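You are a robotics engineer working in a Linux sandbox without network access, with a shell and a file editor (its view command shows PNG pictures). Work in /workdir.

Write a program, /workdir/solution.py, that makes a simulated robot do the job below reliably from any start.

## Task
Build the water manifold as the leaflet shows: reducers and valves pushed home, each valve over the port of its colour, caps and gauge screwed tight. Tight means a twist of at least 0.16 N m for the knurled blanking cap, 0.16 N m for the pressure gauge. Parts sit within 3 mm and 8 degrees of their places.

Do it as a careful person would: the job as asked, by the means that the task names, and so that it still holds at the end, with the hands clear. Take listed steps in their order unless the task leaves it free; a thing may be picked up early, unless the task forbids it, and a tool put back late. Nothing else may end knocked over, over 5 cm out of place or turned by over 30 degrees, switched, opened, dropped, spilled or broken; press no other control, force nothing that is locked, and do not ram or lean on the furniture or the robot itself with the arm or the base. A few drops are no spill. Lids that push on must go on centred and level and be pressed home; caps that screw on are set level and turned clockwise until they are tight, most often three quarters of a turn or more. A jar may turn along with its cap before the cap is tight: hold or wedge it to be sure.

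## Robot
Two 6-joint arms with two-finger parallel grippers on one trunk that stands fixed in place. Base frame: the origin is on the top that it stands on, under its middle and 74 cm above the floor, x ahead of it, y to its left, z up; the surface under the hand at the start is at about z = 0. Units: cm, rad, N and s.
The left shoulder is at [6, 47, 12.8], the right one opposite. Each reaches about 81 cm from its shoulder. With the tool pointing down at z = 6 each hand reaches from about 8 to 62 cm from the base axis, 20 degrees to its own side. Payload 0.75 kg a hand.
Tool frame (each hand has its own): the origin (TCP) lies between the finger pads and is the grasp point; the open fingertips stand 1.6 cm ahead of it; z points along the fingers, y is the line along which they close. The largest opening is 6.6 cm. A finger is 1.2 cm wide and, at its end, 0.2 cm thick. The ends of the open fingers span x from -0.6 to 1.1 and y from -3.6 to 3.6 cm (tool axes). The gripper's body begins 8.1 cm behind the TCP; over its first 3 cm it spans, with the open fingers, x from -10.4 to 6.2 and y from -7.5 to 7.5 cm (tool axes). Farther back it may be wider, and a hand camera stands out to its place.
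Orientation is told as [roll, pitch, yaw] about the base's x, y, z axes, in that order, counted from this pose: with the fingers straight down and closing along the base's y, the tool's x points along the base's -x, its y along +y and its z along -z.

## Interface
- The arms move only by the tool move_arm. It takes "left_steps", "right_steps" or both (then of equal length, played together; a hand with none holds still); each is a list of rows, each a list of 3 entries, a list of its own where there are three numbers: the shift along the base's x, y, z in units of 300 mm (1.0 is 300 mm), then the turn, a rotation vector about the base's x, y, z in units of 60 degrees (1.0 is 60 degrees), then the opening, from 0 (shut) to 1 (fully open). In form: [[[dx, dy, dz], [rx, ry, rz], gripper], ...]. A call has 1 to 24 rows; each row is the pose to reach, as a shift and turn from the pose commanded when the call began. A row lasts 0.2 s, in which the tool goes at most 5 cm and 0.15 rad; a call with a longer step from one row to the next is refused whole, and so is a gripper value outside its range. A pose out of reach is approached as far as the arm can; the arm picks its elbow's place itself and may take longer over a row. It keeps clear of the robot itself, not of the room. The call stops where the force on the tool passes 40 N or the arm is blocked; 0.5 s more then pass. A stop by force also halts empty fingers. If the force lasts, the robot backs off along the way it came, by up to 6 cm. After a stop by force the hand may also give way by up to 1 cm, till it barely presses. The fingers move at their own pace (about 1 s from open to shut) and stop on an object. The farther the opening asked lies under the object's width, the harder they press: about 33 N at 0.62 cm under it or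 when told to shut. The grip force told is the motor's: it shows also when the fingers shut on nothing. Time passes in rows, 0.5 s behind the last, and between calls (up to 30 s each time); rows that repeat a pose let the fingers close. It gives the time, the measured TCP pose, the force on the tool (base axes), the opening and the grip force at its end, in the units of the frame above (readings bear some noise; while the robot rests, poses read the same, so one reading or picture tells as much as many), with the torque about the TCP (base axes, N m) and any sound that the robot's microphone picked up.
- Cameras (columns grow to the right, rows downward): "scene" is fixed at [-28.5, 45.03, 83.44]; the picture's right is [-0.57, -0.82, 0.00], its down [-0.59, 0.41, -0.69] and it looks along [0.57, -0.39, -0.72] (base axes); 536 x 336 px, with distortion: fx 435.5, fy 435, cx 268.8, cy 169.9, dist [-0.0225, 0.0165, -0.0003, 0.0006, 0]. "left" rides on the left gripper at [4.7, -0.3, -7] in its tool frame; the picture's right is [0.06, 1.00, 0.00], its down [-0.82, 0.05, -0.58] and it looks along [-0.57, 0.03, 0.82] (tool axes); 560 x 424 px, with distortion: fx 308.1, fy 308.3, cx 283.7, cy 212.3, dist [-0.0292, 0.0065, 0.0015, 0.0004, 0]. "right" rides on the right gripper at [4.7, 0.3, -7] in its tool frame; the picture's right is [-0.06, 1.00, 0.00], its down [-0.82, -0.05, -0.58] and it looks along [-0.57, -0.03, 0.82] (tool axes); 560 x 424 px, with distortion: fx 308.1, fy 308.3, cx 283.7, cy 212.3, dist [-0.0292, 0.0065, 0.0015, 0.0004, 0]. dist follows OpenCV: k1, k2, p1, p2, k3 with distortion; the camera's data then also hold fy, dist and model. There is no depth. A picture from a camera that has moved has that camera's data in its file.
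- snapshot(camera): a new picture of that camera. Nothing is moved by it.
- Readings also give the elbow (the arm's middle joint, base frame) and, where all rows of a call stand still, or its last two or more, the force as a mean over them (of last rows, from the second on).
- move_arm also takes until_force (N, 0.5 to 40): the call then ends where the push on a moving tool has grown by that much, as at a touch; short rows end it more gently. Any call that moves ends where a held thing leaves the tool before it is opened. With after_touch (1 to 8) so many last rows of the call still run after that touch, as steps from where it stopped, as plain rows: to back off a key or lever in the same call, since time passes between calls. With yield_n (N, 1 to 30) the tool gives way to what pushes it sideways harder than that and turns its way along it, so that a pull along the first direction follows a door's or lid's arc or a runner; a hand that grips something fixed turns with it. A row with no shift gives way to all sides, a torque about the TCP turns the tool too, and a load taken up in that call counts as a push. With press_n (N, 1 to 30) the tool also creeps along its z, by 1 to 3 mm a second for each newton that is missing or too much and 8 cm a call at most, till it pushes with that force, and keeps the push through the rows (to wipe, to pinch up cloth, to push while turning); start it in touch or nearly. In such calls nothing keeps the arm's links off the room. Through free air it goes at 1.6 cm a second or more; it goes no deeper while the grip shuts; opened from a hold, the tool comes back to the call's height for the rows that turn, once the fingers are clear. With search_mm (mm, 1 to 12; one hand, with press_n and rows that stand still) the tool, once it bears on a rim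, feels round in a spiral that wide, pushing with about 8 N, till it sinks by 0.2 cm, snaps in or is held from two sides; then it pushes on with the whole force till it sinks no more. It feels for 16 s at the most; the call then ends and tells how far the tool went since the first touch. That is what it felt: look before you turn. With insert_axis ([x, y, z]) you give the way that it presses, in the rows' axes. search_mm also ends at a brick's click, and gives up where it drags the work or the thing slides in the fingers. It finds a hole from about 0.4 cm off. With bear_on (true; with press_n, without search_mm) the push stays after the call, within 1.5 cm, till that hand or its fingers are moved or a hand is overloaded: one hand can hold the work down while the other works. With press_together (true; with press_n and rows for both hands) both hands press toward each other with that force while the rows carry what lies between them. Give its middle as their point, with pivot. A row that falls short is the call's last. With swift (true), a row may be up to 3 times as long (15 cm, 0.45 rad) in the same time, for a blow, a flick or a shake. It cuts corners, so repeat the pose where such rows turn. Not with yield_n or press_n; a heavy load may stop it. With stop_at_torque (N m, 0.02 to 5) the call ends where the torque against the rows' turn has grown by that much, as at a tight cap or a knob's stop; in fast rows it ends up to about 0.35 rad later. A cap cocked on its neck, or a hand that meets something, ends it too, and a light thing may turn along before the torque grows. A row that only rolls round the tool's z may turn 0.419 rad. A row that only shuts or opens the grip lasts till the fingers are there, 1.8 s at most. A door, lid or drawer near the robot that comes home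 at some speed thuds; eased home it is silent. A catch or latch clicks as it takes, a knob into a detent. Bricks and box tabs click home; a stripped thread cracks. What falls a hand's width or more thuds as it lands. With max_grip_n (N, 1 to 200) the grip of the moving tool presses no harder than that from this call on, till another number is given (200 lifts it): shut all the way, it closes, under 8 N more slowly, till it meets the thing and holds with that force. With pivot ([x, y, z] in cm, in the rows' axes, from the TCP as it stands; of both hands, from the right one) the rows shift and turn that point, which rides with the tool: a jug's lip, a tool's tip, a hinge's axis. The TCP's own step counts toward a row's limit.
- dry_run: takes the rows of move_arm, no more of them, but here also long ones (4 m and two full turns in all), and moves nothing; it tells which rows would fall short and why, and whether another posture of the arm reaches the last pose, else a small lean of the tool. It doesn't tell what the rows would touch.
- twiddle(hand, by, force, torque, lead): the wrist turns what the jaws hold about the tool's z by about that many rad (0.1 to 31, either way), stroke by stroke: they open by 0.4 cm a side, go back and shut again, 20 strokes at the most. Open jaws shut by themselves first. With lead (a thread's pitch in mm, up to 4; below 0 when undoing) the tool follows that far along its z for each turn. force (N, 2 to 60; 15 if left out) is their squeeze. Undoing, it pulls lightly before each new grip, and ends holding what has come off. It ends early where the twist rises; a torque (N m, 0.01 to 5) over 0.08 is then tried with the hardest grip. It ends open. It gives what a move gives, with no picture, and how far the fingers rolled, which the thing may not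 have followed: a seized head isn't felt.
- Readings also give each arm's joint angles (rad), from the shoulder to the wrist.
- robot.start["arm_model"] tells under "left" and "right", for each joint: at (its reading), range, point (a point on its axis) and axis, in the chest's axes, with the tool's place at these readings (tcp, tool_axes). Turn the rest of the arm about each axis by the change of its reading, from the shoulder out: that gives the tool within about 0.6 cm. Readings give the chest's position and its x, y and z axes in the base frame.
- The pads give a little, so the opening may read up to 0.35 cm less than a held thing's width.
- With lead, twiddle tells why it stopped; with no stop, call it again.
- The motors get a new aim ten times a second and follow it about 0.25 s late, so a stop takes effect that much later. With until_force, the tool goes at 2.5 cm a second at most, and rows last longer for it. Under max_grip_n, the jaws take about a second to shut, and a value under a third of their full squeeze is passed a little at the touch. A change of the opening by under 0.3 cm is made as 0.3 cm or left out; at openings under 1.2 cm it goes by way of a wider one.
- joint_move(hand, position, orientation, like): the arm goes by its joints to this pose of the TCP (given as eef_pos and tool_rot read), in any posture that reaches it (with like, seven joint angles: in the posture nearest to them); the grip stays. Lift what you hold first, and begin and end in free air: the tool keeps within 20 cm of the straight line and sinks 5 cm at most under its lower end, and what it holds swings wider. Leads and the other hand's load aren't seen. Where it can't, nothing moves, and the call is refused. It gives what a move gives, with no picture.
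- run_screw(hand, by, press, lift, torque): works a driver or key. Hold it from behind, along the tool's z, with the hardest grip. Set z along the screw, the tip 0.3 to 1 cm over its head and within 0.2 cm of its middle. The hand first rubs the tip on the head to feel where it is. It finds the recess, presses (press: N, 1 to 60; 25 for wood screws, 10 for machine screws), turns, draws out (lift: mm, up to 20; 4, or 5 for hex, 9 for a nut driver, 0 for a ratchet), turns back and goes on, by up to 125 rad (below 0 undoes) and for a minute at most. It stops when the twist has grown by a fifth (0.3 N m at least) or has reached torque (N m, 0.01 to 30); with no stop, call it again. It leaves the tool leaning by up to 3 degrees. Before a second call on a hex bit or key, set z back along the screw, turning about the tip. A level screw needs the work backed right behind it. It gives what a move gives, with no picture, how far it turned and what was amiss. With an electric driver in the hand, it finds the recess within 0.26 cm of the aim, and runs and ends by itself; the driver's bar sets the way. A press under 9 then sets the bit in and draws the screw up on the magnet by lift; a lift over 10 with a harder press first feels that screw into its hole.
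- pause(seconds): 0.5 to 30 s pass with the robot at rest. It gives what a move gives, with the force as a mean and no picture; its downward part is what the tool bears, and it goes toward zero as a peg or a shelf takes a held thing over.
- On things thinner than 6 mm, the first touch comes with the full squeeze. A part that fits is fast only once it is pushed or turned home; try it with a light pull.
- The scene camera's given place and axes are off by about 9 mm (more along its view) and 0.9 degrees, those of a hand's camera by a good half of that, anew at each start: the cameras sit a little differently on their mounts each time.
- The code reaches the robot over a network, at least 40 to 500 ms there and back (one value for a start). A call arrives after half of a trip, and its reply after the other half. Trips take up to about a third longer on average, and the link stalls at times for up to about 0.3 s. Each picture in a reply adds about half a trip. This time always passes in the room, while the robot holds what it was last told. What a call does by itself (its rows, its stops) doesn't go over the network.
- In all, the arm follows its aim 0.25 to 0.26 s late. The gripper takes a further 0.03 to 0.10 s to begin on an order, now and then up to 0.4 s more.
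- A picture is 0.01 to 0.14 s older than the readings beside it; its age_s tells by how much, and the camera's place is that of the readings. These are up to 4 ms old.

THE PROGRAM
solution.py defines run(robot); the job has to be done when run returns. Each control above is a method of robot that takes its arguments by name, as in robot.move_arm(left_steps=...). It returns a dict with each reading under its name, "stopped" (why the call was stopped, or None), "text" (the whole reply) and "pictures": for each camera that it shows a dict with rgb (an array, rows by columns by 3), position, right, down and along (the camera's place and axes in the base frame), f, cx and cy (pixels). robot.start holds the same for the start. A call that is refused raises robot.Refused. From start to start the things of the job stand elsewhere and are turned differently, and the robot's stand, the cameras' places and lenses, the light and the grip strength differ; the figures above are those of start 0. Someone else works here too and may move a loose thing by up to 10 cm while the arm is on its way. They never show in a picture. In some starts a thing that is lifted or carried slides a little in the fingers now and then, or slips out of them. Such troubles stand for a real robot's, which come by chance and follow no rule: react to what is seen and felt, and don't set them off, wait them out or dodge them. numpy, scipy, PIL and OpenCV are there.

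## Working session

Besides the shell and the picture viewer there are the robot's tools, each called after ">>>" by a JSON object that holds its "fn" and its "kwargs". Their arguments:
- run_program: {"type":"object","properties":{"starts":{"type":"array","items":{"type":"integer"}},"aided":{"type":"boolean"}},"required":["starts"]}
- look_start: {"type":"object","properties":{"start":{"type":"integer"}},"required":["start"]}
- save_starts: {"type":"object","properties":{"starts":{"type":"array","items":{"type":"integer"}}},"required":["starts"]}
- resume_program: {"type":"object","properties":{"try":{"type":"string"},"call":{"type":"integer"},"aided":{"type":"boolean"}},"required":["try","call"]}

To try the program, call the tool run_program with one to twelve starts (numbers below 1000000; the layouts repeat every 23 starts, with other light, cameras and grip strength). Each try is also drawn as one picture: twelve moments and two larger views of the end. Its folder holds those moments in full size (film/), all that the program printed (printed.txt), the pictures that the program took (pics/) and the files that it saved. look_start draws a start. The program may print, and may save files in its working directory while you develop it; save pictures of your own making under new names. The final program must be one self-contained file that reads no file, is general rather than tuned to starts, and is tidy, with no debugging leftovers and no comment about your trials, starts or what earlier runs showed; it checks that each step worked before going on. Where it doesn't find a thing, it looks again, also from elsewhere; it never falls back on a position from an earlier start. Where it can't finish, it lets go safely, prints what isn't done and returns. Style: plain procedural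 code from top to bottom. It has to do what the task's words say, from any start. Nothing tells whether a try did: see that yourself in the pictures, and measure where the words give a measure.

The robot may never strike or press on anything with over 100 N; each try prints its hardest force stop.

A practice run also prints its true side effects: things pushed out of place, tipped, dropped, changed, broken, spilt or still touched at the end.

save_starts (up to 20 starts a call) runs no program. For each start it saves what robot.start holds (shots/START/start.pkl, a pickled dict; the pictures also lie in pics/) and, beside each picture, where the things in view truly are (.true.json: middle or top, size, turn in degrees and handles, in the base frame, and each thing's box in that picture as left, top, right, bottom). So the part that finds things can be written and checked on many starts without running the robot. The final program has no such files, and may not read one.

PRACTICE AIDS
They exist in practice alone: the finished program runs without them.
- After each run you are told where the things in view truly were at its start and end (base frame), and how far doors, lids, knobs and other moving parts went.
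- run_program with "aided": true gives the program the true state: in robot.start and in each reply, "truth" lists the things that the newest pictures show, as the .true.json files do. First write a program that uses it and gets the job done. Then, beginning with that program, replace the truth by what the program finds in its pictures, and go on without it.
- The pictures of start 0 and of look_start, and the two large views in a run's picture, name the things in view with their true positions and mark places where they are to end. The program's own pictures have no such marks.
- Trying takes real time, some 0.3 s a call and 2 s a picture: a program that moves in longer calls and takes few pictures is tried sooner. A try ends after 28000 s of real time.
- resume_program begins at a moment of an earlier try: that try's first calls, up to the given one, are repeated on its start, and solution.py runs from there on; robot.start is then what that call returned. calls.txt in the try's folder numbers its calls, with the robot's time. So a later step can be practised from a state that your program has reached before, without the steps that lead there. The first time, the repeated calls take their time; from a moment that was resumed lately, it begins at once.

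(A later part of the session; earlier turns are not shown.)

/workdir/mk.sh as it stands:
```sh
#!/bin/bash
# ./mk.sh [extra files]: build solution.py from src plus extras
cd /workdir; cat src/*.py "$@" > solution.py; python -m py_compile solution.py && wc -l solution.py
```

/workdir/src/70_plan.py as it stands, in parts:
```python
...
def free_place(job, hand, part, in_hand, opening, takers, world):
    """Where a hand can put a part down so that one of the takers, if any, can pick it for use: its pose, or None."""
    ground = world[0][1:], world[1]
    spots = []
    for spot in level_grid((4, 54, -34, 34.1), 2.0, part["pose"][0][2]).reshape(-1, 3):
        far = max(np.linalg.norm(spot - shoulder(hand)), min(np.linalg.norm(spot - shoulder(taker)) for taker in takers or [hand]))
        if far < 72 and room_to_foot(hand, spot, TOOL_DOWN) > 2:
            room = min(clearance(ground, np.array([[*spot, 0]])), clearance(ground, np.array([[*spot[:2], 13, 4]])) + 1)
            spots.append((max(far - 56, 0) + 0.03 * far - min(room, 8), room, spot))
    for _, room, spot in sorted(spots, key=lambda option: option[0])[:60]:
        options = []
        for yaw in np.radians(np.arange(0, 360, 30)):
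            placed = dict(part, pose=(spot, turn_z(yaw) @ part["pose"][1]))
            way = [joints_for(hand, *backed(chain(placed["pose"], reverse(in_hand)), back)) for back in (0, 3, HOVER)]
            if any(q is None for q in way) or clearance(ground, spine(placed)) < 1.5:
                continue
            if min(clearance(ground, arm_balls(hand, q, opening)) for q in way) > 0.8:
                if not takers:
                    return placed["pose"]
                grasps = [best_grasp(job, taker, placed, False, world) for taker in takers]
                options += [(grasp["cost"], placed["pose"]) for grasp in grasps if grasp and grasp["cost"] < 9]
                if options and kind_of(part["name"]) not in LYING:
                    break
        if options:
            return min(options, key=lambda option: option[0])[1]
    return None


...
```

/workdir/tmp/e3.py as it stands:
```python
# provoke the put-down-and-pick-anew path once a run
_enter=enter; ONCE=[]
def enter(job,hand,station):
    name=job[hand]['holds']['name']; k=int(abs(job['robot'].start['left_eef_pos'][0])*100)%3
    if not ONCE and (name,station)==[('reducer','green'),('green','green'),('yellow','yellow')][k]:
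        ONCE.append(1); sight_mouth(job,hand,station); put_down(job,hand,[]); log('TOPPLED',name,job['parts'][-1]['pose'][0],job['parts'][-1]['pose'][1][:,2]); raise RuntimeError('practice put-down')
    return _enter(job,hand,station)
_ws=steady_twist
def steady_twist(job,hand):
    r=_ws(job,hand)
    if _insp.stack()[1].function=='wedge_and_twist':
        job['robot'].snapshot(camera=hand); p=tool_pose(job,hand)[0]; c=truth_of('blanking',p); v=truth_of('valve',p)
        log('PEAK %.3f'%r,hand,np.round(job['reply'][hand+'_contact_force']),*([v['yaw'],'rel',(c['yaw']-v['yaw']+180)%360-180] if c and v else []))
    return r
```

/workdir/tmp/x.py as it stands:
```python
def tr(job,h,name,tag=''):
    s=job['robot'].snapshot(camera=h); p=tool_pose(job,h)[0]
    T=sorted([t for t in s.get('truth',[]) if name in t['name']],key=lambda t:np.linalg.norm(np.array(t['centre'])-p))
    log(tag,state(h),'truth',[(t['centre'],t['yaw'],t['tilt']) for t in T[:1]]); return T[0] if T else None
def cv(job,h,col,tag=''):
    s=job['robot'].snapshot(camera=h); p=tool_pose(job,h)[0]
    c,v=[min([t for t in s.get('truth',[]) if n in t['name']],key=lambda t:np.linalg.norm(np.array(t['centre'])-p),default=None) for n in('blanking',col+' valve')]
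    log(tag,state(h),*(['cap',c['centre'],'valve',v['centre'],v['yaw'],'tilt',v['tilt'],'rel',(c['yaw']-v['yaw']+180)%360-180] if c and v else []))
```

```bash
cd /workdir && python - <<'E'
p='src/70_plan.py'; s=open(p).read()
a='''            spots.append((max(far - 56, 0) + 0.03 * far - min(room, 8), room, spot))
    for _, room, spot in sorted'''
b='''            spots.append((max(far - 56, 0) + 0.03 * far + 0.15 * max(14 - spot[0], 0) - min(room, 8), spot))
    for _, spot in sorted'''
assert a in s; open(p,'w').write(s.replace(a,b))
E
./mk.sh tmp/dev.py tmp/x.py tmp/e.py tmp/e3.py
```

```text
1985 solution.py
```

>>> {"fn": "run_program", "kwargs": {"starts": [24,25,27,28,29,32,33,34,35,37,39,40], "aided": true}}

```text
start 24: the program ran to its end; ended at 3123 s after 1921 calls; force stops 0; side effects: none; picture: runs/042_start24/film.png
truly, at the start (base frame, cm): copper reducer middle [34.7, 35.2, 1.1], turned 30.0 degrees; blue valve middle [42.4, -7.9, 1.2], turned 63.0 degrees; knurled blanking cap middle [32.0, 43.4, 0.8], turned -110.0 degrees; copper reducer middle [4.2, 20.3, 1.1], turned -97.0 degrees; green valve middle [44.0, -23.6, 1.2], turned 11.0 degrees; knurled blanking cap middle [32.7, 27.9, 0.8], turned -126.0 degrees; copper reducer middle [45.0, 15.0, 1.1], turned -148.0 degrees; yellow valve middle [20.4, -5.5, 1.3], turned -34.0 degrees; knurled blanking cap middle [41.5, 4.1, 0.8], turned 34.0 degrees; copper reducer middle [7.4, 31.3, 1.1], turned -163.0 degrees; red valve middle [42.2, -35.7, 1.2], turned -32.0 degrees; pressure gauge middle [35.1, 18.5, 1.6], turned 22.0 degrees; sink trap carton middle [68.0, -46.0, 5.0], turned -97.0 degrees
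truly, at the end (base frame, cm): copper reducer middle [28.0, -1.0, 8.7], turned -80.0 degrees; blue valve middle [27.3, 13.0, 13.2], turned -91.0 degrees; knurled blanking cap middle [28.0, 6.0, 15.6], turned 60.0 degrees; copper reducer middle [28.0, -8.0, 8.7], turned -85.0 degrees; green valve middle [27.3, 6.0, 13.2], turned -94.0 degrees; knurled blanking cap middle [28.0, 13.0, 15.6], turned -23.0 degrees; copper reducer middle [28.0, 6.0, 8.7], turned -104.0 degrees; yellow valve middle [27.3, -1.0, 13.2], turned -90.0 degrees; knurled blanking cap middle [28.0, -8.0, 15.6], turned -138.0 degrees; copper reducer middle [28.0, 13.0, 8.7], turned -59.0 degrees; red valve middle [27.3, -8.0, 13.2], turned -90.0 degrees; knurled blanking cap middle [28.0, -1.1, 15.6], turned 5.0 degrees; pressure gauge middle [28.0, -15.0, 6.6], turned -165.0 degrees
mishap: practice put-down
mishap: the cap doesn't get tight
the manifold is built

start 25: the program ran to its end; ended at 2262 s after 1230 calls; force stops 0; side effects: none; picture: runs/042_start25/film.png
truly, at the start (base frame, cm): copper reducer middle [10.6, 14.4, 1.1], turned -109.0 degrees; blue valve middle [37.5, 1.8, 1.2], turned -166.0 degrees; knurled blanking cap middle [27.0, 38.8, 0.8], turned -135.0 degrees; copper reducer middle [20.5, 30.1, 1.1], turned 107.0 degrees; green valve middle [36.3, -27.9, 1.2], turned -149.0 degrees; knurled blanking cap middle [38.3, 19.5, 0.8], turned -105.0 degrees; copper reducer middle [38.7, 27.4, 1.1], turned 124.0 degrees; yellow valve middle [15.3, 3.0, 1.2], turned -126.0 degrees; knurled blanking cap middle [30.7, -42.1, 0.8], turned 65.0 degrees; copper reducer middle [45.8, 36.1, 1.1], turned -169.0 degrees; red valve middle [46.4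, -15.9, 1.2], turned -77.0 degrees; knurled blanking cap middle [25.4, -30.0, 0.8], turned 51.0 degrees; pressure gauge middle [8.1, -11.4, 1.6], turned 74.0 degrees; sink trap carton middle [68.0, -46.0, 5.0], turned -97.0 degrees
truly, at the end (base frame, cm): copper reducer middle [28.0, -1.0, 8.7], turned -83.0 degrees; blue valve middle [27.3, 13.0, 13.2], turned -88.0 degrees; knurled blanking cap middle [28.0, 13.0, 15.6], turned -31.0 degrees; copper reducer middle [28.0, 6.0, 8.7], turned -101.0 degrees; green valve middle [27.3, 6.0, 13.2], turned -92.0 degrees; knurled blanking cap middle [28.0, 6.0, 15.6], turned 95.0 degrees; copper reducer middle [28.0, -8.0, 8.7], turned -11.0 degrees; yellow valve middle [27.4, -1.0, 13.2], turned -90.0 degrees; knurled blanking cap middle [28.0, -8.0, 15.6], turned -14.0 degrees; copper reducer middle [28.0, 13.0, 8.7], turned -83.0 degrees; red valve middle [27.3, -8.0, 13.2], turned -89.0 degrees; knurled blanking cap middle [28.1, -1.0, 15.6], turned -101.0 degrees; pressure gauge middle [28.0, -15.0, 6.6], turned -126.0 degrees
mishap: practice put-down
the manifold is built

start 27: the program ran to its end; ended at 2468 s after 1332 calls; force stops 0; side effects: none; picture: runs/042_start27/film.png
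truly, at the start (base frame, cm): copper reducer middle [44.9, 37.9, 1.1], turned -170.0 degrees; blue valve middle [36.1, 8.7, 1.2], turned -17.0 degrees; knurled blanking cap middle [28.6, 39.7, 0.8], turned -178.0 degrees; copper reducer middle [19.6, 30.6, 1.1], turned 74.0 degrees; green valve middle [44.3, 4.3, 1.2], turned -119.0 degrees; knurled blanking cap middle [42.2, 22.5, 0.8], turned 159.0 degrees; copper reducer middle [48.0, 49.7, 1.1], turned 89.0 degrees; yellow valve middle [36.7, -22.1, 1.2], turned 17.0 degrees; knurled blanking cap middle [30.9, -34.9, 0.8], turned -97.0 degrees; copper reducer middle [9.9, 27.6, 1.1], turned 177.0 degrees; red valve middle [16.1, 4.8, 1.2], turned -10.0 degrees; knurled blanking cap middle [40.3, -12.5, 0.8], turned 137.0 degrees; pressure gauge middle [20.0, -12.0, 1.6], turned -11.0 degrees; sink trap carton middle [68.0, -36.0, 5.0], turned -97.0 degrees
truly, at the end (base frame, cm): copper reducer middle [28.0, 16.0, 8.7], turned -85.0 degrees; blue valve middle [27.3, 23.0, 13.2], turned -91.0 degrees; knurled blanking cap middle [28.0, 16.0, 15.6], turned 1.0 degrees; copper reducer middle [28.0, 23.0, 8.7], turned -82.0 degrees; green valve middle [27.3, 16.0, 13.2], turned -93.0 degrees; knurled blanking cap middle [28.0, 23.0, 15.6], turned -119.0 degrees; copper reducer middle [28.0, 2.0, 8.7], turned -100.0 degrees; yellow valve middle [27.3, 9.1, 13.2], turned -94.0 degrees; knurled blanking cap middle [27.9, 9.1, 15.6], turned 111.0 degrees; copper reducer middle [28.0, 9.0, 8.7], turned 167.0 degrees; red valve middle [27.3, 2.1, 13.2], turned -92.0 degrees; knurled blanking cap middle [27.9, 2.1, 15.6], turned -51.0 degrees; pressure gauge middle [28.0, -5.0, 6.6], turned 171.0 degrees
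mishap: practice put-down
the manifold is built

start 28: the program ran to its end; ended at 2727 s after 1333 calls; force stops 0; side effects: none; picture: runs/042_start28/film.png
truly, at the start (base frame, cm): copper reducer middle [34.1, 43.2, 1.1], turned -24.0 degrees; blue valve middle [46.7, -9.4, 1.2], turned -71.0 degrees; knurled blanking cap middle [35.0, 35.3, 0.8], turned -81.0 degrees; copper reducer middle [5.3, 20.8, 1.1], turned 38.0 degrees; green valve middle [17.5, -28.5, 1.2], turned -24.0 degrees; knurled blanking cap middle [38.7, 26.2, 0.8], turned 135.0 degrees; copper reducer middle [55.9, 37.9, 1.1], turned 120.0 degrees; yellow valve middle [33.0, -20.0, 1.2], turned -104.0 degrees; knurled blanking cap middle [40.2, -30.0, 0.8], turned 74.0 degrees; copper reducer middle [47.4, 3.8, 1.1], turned -145.0 degrees; red valve middle [12.7, 1.3, 1.2], turned -96.0 degrees; knurled blanking cap middle [38.1, 11.8, 0.8], turned 1.0 degrees; pressure gauge middle [11.0, -12.8, 1.6], turned 151.0 degrees; sink trap carton middle [68.0, -36.0, 5.0], turned -97.0 degrees
truly, at the end (base frame, cm): copper reducer middle [28.0, 16.0, 8.7], turned -170.0 degrees; blue valve middle [27.3, 23.0, 13.2], turned -92.0 degrees; knurled blanking cap middle [27.9, 9.0, 15.6], turned 105.0 degrees; copper reducer middle [28.0, 23.0, 8.7], turned -81.0 degrees; green valve middle [27.3, 16.0, 13.2], turned -91.0 degrees; knurled blanking cap middle [27.9, 16.0, 15.6], turned -29.0 degrees; copper reducer middle [28.0, 9.0, 8.7], turned -79.0 degrees; yellow valve middle [27.3, 9.0, 13.2], turned -93.0 degrees; knurled blanking cap middle [27.9, 2.1, 15.6], turned -85.0 degrees; copper reducer middle [28.0, 2.0, 8.7], turned -106.0 degrees; red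 valve middle [27.3, 2.1, 13.2], turned -91.0 degrees; knurled blanking cap middle [27.9, 23.0, 15.6], turned 96.0 degrees; pressure gauge middle [28.0, -5.0, 6.6], turned -40.0 degrees
mishap: practice put-down
mishap: the right arm was stopped: stopped in row 7 (right hand): the held thing left the tool; the commanded pose is now the measured one
the manifold is built

start 29: the program ran to its end; ended at 2626 s after 1452 calls; force stops 0; side effects: none; picture: runs/042_start29/film.png
truly, at the start (base frame, cm): copper reducer middle [27.6, 27.8, 1.1], turned -102.0 degrees; blue valve middle [38.4, -13.0, 1.2], turned -26.0 degrees; knurled blanking cap middle [23.0, 35.1, 0.8], turned 102.0 degrees; copper reducer middle [18.6, 14.9, 1.1], turned 126.0 degrees; green valve middle [43.7, 2.9, 1.2], turned 40.0 degrees; knurled blanking cap middle [43.6, 23.5, 0.8], turned -36.0 degrees; copper reducer middle [17.4, 8.4, 1.1], turned -167.0 degrees; yellow valve middle [35.6, -27.5, 1.2], turned -137.0 degrees; knurled blanking cap middle [34.9, -2.7, 0.8], turned 178.0 degrees; copper reducer middle [45.8, 18.8, 1.1], turned 0.0 degrees; red valve middle [12.9, -30.1, 1.2], turned -69.0 degrees; knurled blanking cap middle [57.5, -30.9, 0.8], turned 62.0 degrees; pressure gauge middle [39.2, 12.4, 1.6], turned 52.0 degrees; sink trap carton middle [68.0, -46.0, 5.0], turned -97.0 degrees; leaflet middle [61.2, 12.7, 13.3], turned -90.0 degrees
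truly, at the end (base frame, cm): copper reducer middle [28.0, 6.0, 8.7], turned 158.0 degrees; blue valve middle [27.3, 13.0, 13.2], turned -91.0 degrees; knurled blanking cap middle [27.9, 12.9, 15.6], turned -158.0 degrees; copper reducer middle [28.0, -8.0, 8.7], turned -78.0 degrees; green valve middle [27.3, 6.0, 13.2], turned -91.0 degrees; knurled blanking cap middle [28.0, 6.0, 15.6], turned 166.0 degrees; copper reducer middle [28.0, 13.0, 8.7], turned -79.0 degrees; yellow valve middle [27.3, -1.0, 13.2], turned -92.0 degrees; knurled blanking cap middle [28.0, -8.0, 15.6], turned 22.0 degrees; copper reducer middle [28.0, -1.0, 8.7], turned -89.0 degrees; red valve middle [27.3, -8.0, 13.2], turned -91.0 degrees; knurled blanking cap middle [28.0, -1.1, 15.6], turned -77.0 degrees; pressure gauge middle [28.0, -15.0, 6.6], turned -72.0 degrees
mishap: practice put-down
the manifold is built

start 32: the program ran to its end; ended at 3301 s after 2068 calls; force stops 0; side effects: manifold cap3 is still touched; picture: runs/042_start32/film.png
truly, at the start (base frame, cm): copper reducer middle [15.8, 10.4, 1.1], turned -179.0 degrees; blue valve middle [45.5, -23.9, 1.2], turned -70.0 degrees; knurled blanking cap middle [26.3, 42.2, 0.8], turned 95.0 degrees; copper reducer middle [7.3, 22.3, 1.1], turned -92.0 degrees; green valve middle [46.3, -7.5, 1.2], turned 8.0 degrees; knurled blanking cap middle [40.0, 6.2, 0.8], turned -129.0 degrees; copper reducer middle [40.4, 21.2, 1.1], turned -56.0 degrees; yellow valve middle [48.9, -15.4, 1.2], turned 102.0 degrees; knurled blanking cap middle [25.9, -27.1, 0.8], turned 103.0 degrees; copper reducer middle [46.5, 31.6, 1.1], turned 134.0 degrees; red valve middle [36.9, -8.8, 1.2], turned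 -61.0 degrees; knurled blanking cap middle [10.6, -24.3, 0.8], turned -47.0 degrees; pressure gauge middle [5.2, -12.5, 1.6], turned -46.0 degrees; leaflet middle [64.8, -11.6, 13.3], turned -91.0 degrees
truly, at the end (base frame, cm): copper reducer middle [28.0, 13.0, 8.7], turned -77.0 degrees; blue valve middle [27.3, 13.0, 13.2], turned -92.0 degrees; knurled blanking cap middle [27.9, 13.0, 15.6], turned -174.0 degrees; copper reducer middle [28.0, -8.0, 8.7], turned -79.0 degrees; green valve middle [27.3, 6.0, 13.2], turned -89.0 degrees; knurled blanking cap middle [28.0, 6.0, 15.6], turned -7.0 degrees; copper reducer middle [28.0, -1.0, 8.7], turned -79.0 degrees; yellow valve middle [27.3, -0.9, 13.2], turned -95.0 degrees; knurled blanking cap middle [28.0, -1.0, 15.6], turned -36.0 degrees; copper reducer middle [28.0, 6.0, 8.7], turned 170.0 degrees; red valve middle [27.3, -8.0, 13.2], turned -91.0 degrees; knurled blanking cap middle [10.6, -24.3, 0.8], turned -47.0 degrees; pressure gauge middle [28.0, -15.0, 6.6], turned 145.0 degrees; leaflet middle [64.8, -11.6, 13.3], turned -91.0 degrees
mishap: the right arm was stopped: stopped in row 5 (right hand): the held thing left the tool; the commanded pose is now the measured one
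mishap: the right arm was stopped: stopped in row 5 (right hand): the held thing left the tool; the commanded pose is now the measured one
mishap: the gauge doesn't go onto its place
mishap: practice put-down
mishap: the right arm was stopped: stopped in row 5 (right hand): the held thing left the tool; the commanded pose is now the measured one
mishap: the left arm was stopped: stopped in row 5 (left hand): the held thing left the tool; the commanded pose is now the measured one
mishap: the cap doesn't get tight
mishap: the cap doesn't get tight
hand + "_steps": rows}, **options)
                   ~~~~~~~~~~~~~~~~~~~~~^^^^^^^^^^^^^^^^^^^^^^^^^^^^^^^^^^^^^^
  File "solution.py", line 1894, in g
    if r.get('clock',0)>3300: raise TimeoutError('dev abort')
                              ^^^^^^^^^^^^^^^^^^^^^^^^^^^^^^^
TimeoutError: dev abort

start 33: the program ran to its end; ended at 2318 s after 1287 calls; force stops 0; side effects: none; picture: runs/042_start33/film.png
truly, at the start (base frame, cm): copper reducer middle [30.7, 48.0, 1.1], turned 130.0 degrees; blue valve middle [45.0, -3.0, 1.2], turned 157.0 degrees; knurled blanking cap middle [43.5, 27.9, 0.8], turned -72.0 degrees; copper reducer middle [25.1, 30.3, 1.1], turned 84.0 degrees; green valve middle [17.3, -17.6, 1.3], turned -1.0 degrees; knurled blanking cap middle [35.7, 20.2, 0.8], turned -68.0 degrees; copper reducer middle [10.4, 32.7, 1.1], turned -135.0 degrees; yellow valve middle [27.7, -24.0, 1.2], turned 64.0 degrees; knurled blanking cap middle [35.9, -13.3, 0.8], turned 168.0 degrees; copper reducer middle [32.6, 31.5, 1.1], turned -25.0 degrees; red valve middle [2.3, -17.0, 1.2], turned 138.0 degrees; knurled blanking cap middle [36.3, -24.0, 0.8], turned -150.0 degrees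; pressure gauge middle [30.6, -3.4, 1.6], turned -160.0 degrees; sink trap carton middle [63.0, -41.0, 5.0], turned -97.0 degrees
truly, at the end (base frame, cm): copper reducer middle [23.0, 11.0, 8.7], turned -102.0 degrees; blue valve middle [22.3, 18.0, 13.2], turned -86.0 degrees; knurled blanking cap middle [23.0, 11.0, 15.6], turned 112.0 degrees; copper reducer middle [23.0, -3.0, 8.7], turned -81.0 degrees; green valve middle [22.3, 11.0, 13.2], turned -92.0 degrees; knurled blanking cap middle [23.0, 18.0, 15.6], turned 9.0 degrees; copper reducer middle [23.0, 18.0, 8.7], turned -57.0 degrees; yellow valve middle [22.3, 4.0, 13.2], turned -91.0 degrees; knurled blanking cap middle [23.0, -3.0, 15.6], turned 20.0 degrees; copper reducer middle [23.0, 4.0, 8.7], turned -99.0 degrees; red valve middle [22.3, -3.0, 13.2], turned -90.0 degrees; knurled blanking cap middle [23.0, 4.0, 15.6], turned -30.0 degrees; pressure gauge middle [23.0, -10.0, 6.6], turned 49.0 degrees
mishap: practice put-down
the manifold is built

start 34: the program ran to its end; ended at 2262 s after 1143 calls; force stops 0; side effects: none; picture: runs/042_start34/film.png
truly, at the start (base frame, cm): copper reducer middle [35.4, -4.2, 1.1], turned 135.0 degrees; blue valve middle [31.3, -24.2, 1.2], turned -140.0 degrees; knurled blanking cap middle [21.6, 22.7, 0.8], turned 161.0 degrees; copper reducer middle [3.0, 13.1, 1.1], turned 127.0 degrees; green valve middle [7.7, -10.7, 1.2], turned 165.0 degrees; knurled blanking cap middle [10.7, 6.3, 0.8], turned 122.0 degrees; copper reducer middle [35.1, 20.1, 1.1], turned 74.0 degrees; yellow valve middle [38.5, -44.4, 1.2], turned 42.0 degrees; knurled blanking cap middle [28.7, -36.3, 0.8], turned -26.0 degrees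; copper reducer middle [29.0, 23.4, 1.1], turned 111.0 degrees; red valve middle [3.6, -22.3, 1.2], turned -57.0 degrees; pressure gauge middle [11.0, -1.8, 1.6], turned 64.0 degrees; leaflet middle [55.8, -14.4, 13.3], turned -84.0 degrees
truly, at the end (base frame, cm): copper reducer middle [23.0, 8.0, 8.7], turned -102.0 degrees; blue valve middle [22.3, 8.1, 13.2], turned -92.0 degrees; knurled blanking cap middle [23.0, 8.1, 15.6], turned -77.0 degrees; copper reducer middle [23.0, 1.0, 8.7], turned -79.0 degrees; green valve middle [22.3, 1.0, 13.2], turned -90.0 degrees; knurled blanking cap middle [23.0, -6.0, 15.6], turned -47.0 degrees; copper reducer middle [23.0, -13.0, 8.7], turned -94.0 degrees; yellow valve middle [22.3, -6.0, 13.2], turned -89.0 degrees; knurled blanking cap middle [23.0, 0.9, 15.6], turned -159.0 degrees; copper reducer middle [23.0, -6.0, 8.7], turned -79.0 degrees; red valve middle [22.3, -13.0, 13.2], turned -89.0 degrees; knurled blanking cap middle [23.0, -13.0, 15.6], turned 175.0 degrees; pressure gauge middle [23.0, -20.0, 6.6], turned -109.0 degrees; leaflet middle [55.8, -14.4, 13.3], turned -84.0 degrees
mishap: practice put-down
the manifold is built

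start 35: the program ran to its end; ended at 2556 s after 1370 calls; force stops 0; side effects: none; picture: runs/042_start35/film.png
truly, at the start (base frame, cm): copper reducer middle [43.1, 31.1, 1.1], turned 95.0 degrees; blue valve middle [39.4, -0.9, 1.2], turned -71.0 degrees; knurled blanking cap middle [44.2, 16.6, 0.8], turned 9.0 degrees; copper reducer middle [50.7, 23.8, 1.1], turned -90.0 degrees; green valve middle [49.3, -25.5, 1.2], turned 32.0 degrees; knurled blanking cap middle [6.2, 30.3, 0.8], turned -127.0 degrees; copper reducer middle [28.7, 31.2, 1.1], turned -97.0 degrees; yellow valve middle [30.0, -24.4, 1.2], turned -55.0 degrees; knurled blanking cap middle [49.7, -36.9, 0.8], turned 166.0 degrees; copper reducer middle [15.6, 24.1, 1.1], turned 138.0 degrees; red valve middle [38.2, -10.0, 1.2], turned 165.0 degrees; knurled blanking cap middle [21.4, -22.1, 0.8], turned 65.0 degrees; pressure gauge middle [39.1, -23.8, 1.6], turned -107.0 degrees; sink trap carton middle [68.0, -41.0, 5.0], turned -97.0 degrees
truly, at the end (base frame, cm): copper reducer middle [28.0, -3.0, 8.7], turned -77.0 degrees; blue valve middle [27.3, 18.0, 13.2], turned -91.0 degrees; knurled blanking cap middle [28.0, 11.0, 15.6], turned -152.0 degrees; copper reducer middle [28.0, 4.0, 8.7], turned -100.0 degrees; green valve middle [27.3, 11.0, 13.2], turned -92.0 degrees; knurled blanking cap middle [28.0, 18.1, 15.6], turned 22.0 degrees; copper reducer middle [28.0, 11.0, 8.7], turned -79.0 degrees; yellow valve middle [27.3, 4.0, 13.2], turned -92.0 degrees; knurled blanking cap middle [28.1, -3.1, 15.6], turned 43.0 degrees; copper reducer middle [28.0, 18.0, 8.7], turned 10.0 degrees; red valve middle [27.4, -3.1, 13.2], turned -90.0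 degrees; knurled blanking cap middle [28.0, 4.0, 15.6], turned -152.0 degrees; pressure gauge middle [28.0, -10.0, 6.6], turned 119.0 degrees
mishap: practice put-down
the manifold is built

start 37: the program ran to its end; ended at 2388 s after 1342 calls; force stops 0; side effects: none; picture: runs/042_start37/film.png
truly, at the start (base frame, cm): copper reducer middle [38.9, 9.2, 1.1], turned 28.0 degrees; blue valve middle [20.4, 8.0, 1.2], turned -36.0 degrees; knurled blanking cap middle [5.2, 20.8, 0.8], turned 9.0 degrees; copper reducer middle [48.9, 30.6, 1.1], turned -73.0 degrees; green valve middle [14.9, 0.1, 1.2], turned -79.0 degrees; knurled blanking cap middle [12.6, 19.5, 0.8], turned 110.0 degrees; copper reducer middle [35.7, 34.0, 1.1], turned -64.0 degrees; yellow valve middle [36.2, -26.0, 1.2], turned 89.0 degrees; knurled blanking cap middle [36.2, 0.7, 0.8], turned 170.0 degrees; copper reducer middle [22.2, 36.0, 1.1], turned -25.0 degrees; red valve middle [19.8, -13.0, 1.2], turned 141.0 degrees; knurled blanking cap middle [13.0, -15.9, 0.8], turned -58.0 degrees; pressure gauge middle [40.0, -14.7, 1.6], turned 162.0 degrees; sink trap carton middle [68.0, -36.0, 5.0], turned -97.0 degrees
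truly, at the end (base frame, cm): copper reducer middle [28.0, 23.0, 8.7], turned -125.0 degrees; blue valve middle [27.3, 23.0, 13.2], turned -91.0 degrees; knurled blanking cap middle [28.0, 9.0, 15.6], turned -100.0 degrees; copper reducer middle [28.0, 16.0, 8.7], turned -82.0 degrees; green valve middle [27.3, 16.0, 13.2], turned -89.0 degrees; knurled blanking cap middle [28.0, 16.0, 15.6], turned -88.0 degrees; copper reducer middle [28.0, 2.0, 8.7], turned -99.0 degrees; yellow valve middle [27.3, 9.0, 13.2], turned -91.0 degrees; knurled blanking cap middle [28.0, 23.0, 15.6], turned -96.0 degrees; copper reducer middle [28.0, 9.0, 8.7], turned -105.0 degrees; red valve middle [27.3, 2.1, 13.2], turned -92.0 degrees; knurled blanking cap middle [27.9, 2.1, 15.6], turned 82.0 degrees; pressure gauge middle [28.0, -5.0, 6.6], turned 0.0 degrees
mishap: practice put-down
the manifold is built

start 39: the program ran to its end; ended at 2426 s after 1417 calls; force stops 0; side effects: none; picture: runs/042_start39/film.png
truly, at the start (base frame, cm): copper reducer middle [21.7, 26.9, 1.1], turned 60.0 degrees; blue valve middle [37.3, -7.6, 1.2], turned 41.0 degrees; knurled blanking cap middle [34.7, 30.1, 0.8], turned 2.0 degrees; copper reducer middle [33.8, 44.2, 1.1], turned -7.0 degrees; green valve middle [43.1, -22.0, 1.2], turned 158.0 degrees; knurled blanking cap middle [36.5, 18.6, 0.8], turned -83.0 degrees; copper reducer middle [14.3, 6.4, 1.1], turned -110.0 degrees; yellow valve middle [22.8, -25.5, 1.2], turned 24.0 degrees; knurled blanking cap middle [17.3, -32.8, 0.8], turned -104.0 degrees; copper reducer middle [28.6, 38.0, 1.1], turned -160.0 degrees; red valve middle [-2.0, -11.8, 1.2], turned -20.0 degrees; knurled blanking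 cap middle [12.4, -9.7, 0.8], turned 85.0 degrees; pressure gauge middle [36.0, 0.2, 1.6], turned -100.0 degrees; sink trap carton middle [63.0, -41.0, 5.0], turned -97.0 degrees
truly, at the end (base frame, cm): copper reducer middle [23.0, 4.0, 8.7], turned -78.0 degrees; blue valve middle [22.3, 18.0, 13.2], turned -90.0 degrees; knurled blanking cap middle [22.9, 11.1, 15.6], turned -174.0 degrees; copper reducer middle [23.0, -3.0, 8.7], turned -76.0 degrees; green valve middle [22.3, 11.0, 13.2], turned -91.0 degrees; knurled blanking cap middle [23.0, 18.0, 15.6], turned -13.0 degrees; copper reducer middle [23.0, 18.0, 8.7], turned -83.0 degrees; yellow valve middle [22.3, 4.0, 13.2], turned -91.0 degrees; knurled blanking cap middle [23.0, -3.0, 15.6], turned 125.0 degrees; copper reducer middle [23.0, 11.0, 8.7], turned -104.0 degrees; red valve middle [22.3, -3.0, 13.2], turned -88.0 degrees; knurled blanking cap middle [22.9, 3.9, 15.6], turned 128.0 degrees; pressure gauge middle [23.0, -10.0, 6.6], turned 145.0 degrees
mishap: practice put-down
the manifold is built

start 40: the program ran to its end; ended at 3300 s after 1991 calls; force stops 0; side effects: manifold cap4 is still touched; picture: runs/042_start40/film.png
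truly, at the start (base frame, cm): copper reducer middle [27.8, 35.1, 1.1], turned 9.0 degrees; blue valve middle [9.2, -14.5, 1.2], turned -95.0 degrees; knurled blanking cap middle [16.5, 35.1, 0.8], turned -140.0 degrees; copper reducer middle [41.5, 41.1, 1.1], turned 146.0 degrees; green valve middle [33.2, -16.4, 1.2], turned 92.0 degrees; knurled blanking cap middle [42.7, 18.2, 0.8], turned -126.0 degrees; copper reducer middle [22.3, 42.3, 1.1], turned -160.0 degrees; yellow valve middle [15.8, 0.4, 1.3], turned 12.0 degrees; knurled blanking cap middle [33.2, 1.9, 0.8], turned 165.0 degrees; copper reducer middle [40.3, 12.8, 1.1], turned 175.0 degrees; red valve middle [9.2, -32.0, 1.2], turned 176.0 degrees; knurled blanking cap middle [40.5, -9.9, 0.8], turned -141.0 degrees; pressure gauge middle [30.0, -5.5, 1.6], turned 89.0 degrees; sink trap carton middle [63.0, -41.0, 5.0], turned -97.0 degrees
truly, at the end (base frame, cm): copper reducer middle [23.0, -3.0, 8.7], turned -78.0 degrees; blue valve middle [22.3, 18.0, 13.2], turned -91.0 degrees; knurled blanking cap middle [23.0, 4.1, 15.6], turned 55.0 degrees; copper reducer middle [23.0, 4.0, 8.7], turned -91.0 degrees; green valve middle [22.3, 11.0, 13.2], turned -90.0 degrees; knurled blanking cap middle [23.0, 11.0, 15.6], turned 74.0 degrees; copper reducer middle [23.0, 18.0, 8.7], turned -110.0 degrees; yellow valve middle [22.3, 4.1, 13.2], turned -90.0 degrees; knurled blanking cap middle [23.0, 18.0, 15.6], turned 81.0 degrees; copper reducer middle [23.0, 11.0, 8.7], turned -102.0 degrees; red valve middle [22.3, -3.1, 13.2], turned -90.0 degrees; knurled blanking cap middle [22.9, -3.1, 15.6], turned 75.0 degrees; pressure gauge middle [23.0, -10.0, 6.6], turned -43.0 degrees; leaflet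 middle [58.9, 6.7, 13.3], turned -87.0 degrees
mishap: the blue valve doesn't go onto its place
mishap: practice put-down
mishap: the cap doesn't get tight
hand + "_steps": rows}, **options)
                   ~~~~~~~~~~~~~~~~~~~~~^^^^^^^^^^^^^^^^^^^^^^^^^^^^^^^^^^^^^^
  File "solution.py", line 1894, in g
    if r.get('clock',0)>3300: raise TimeoutError('dev abort')
                              ^^^^^^^^^^^^^^^^^^^^^^^^^^^^^^^
TimeoutError: dev abort
```

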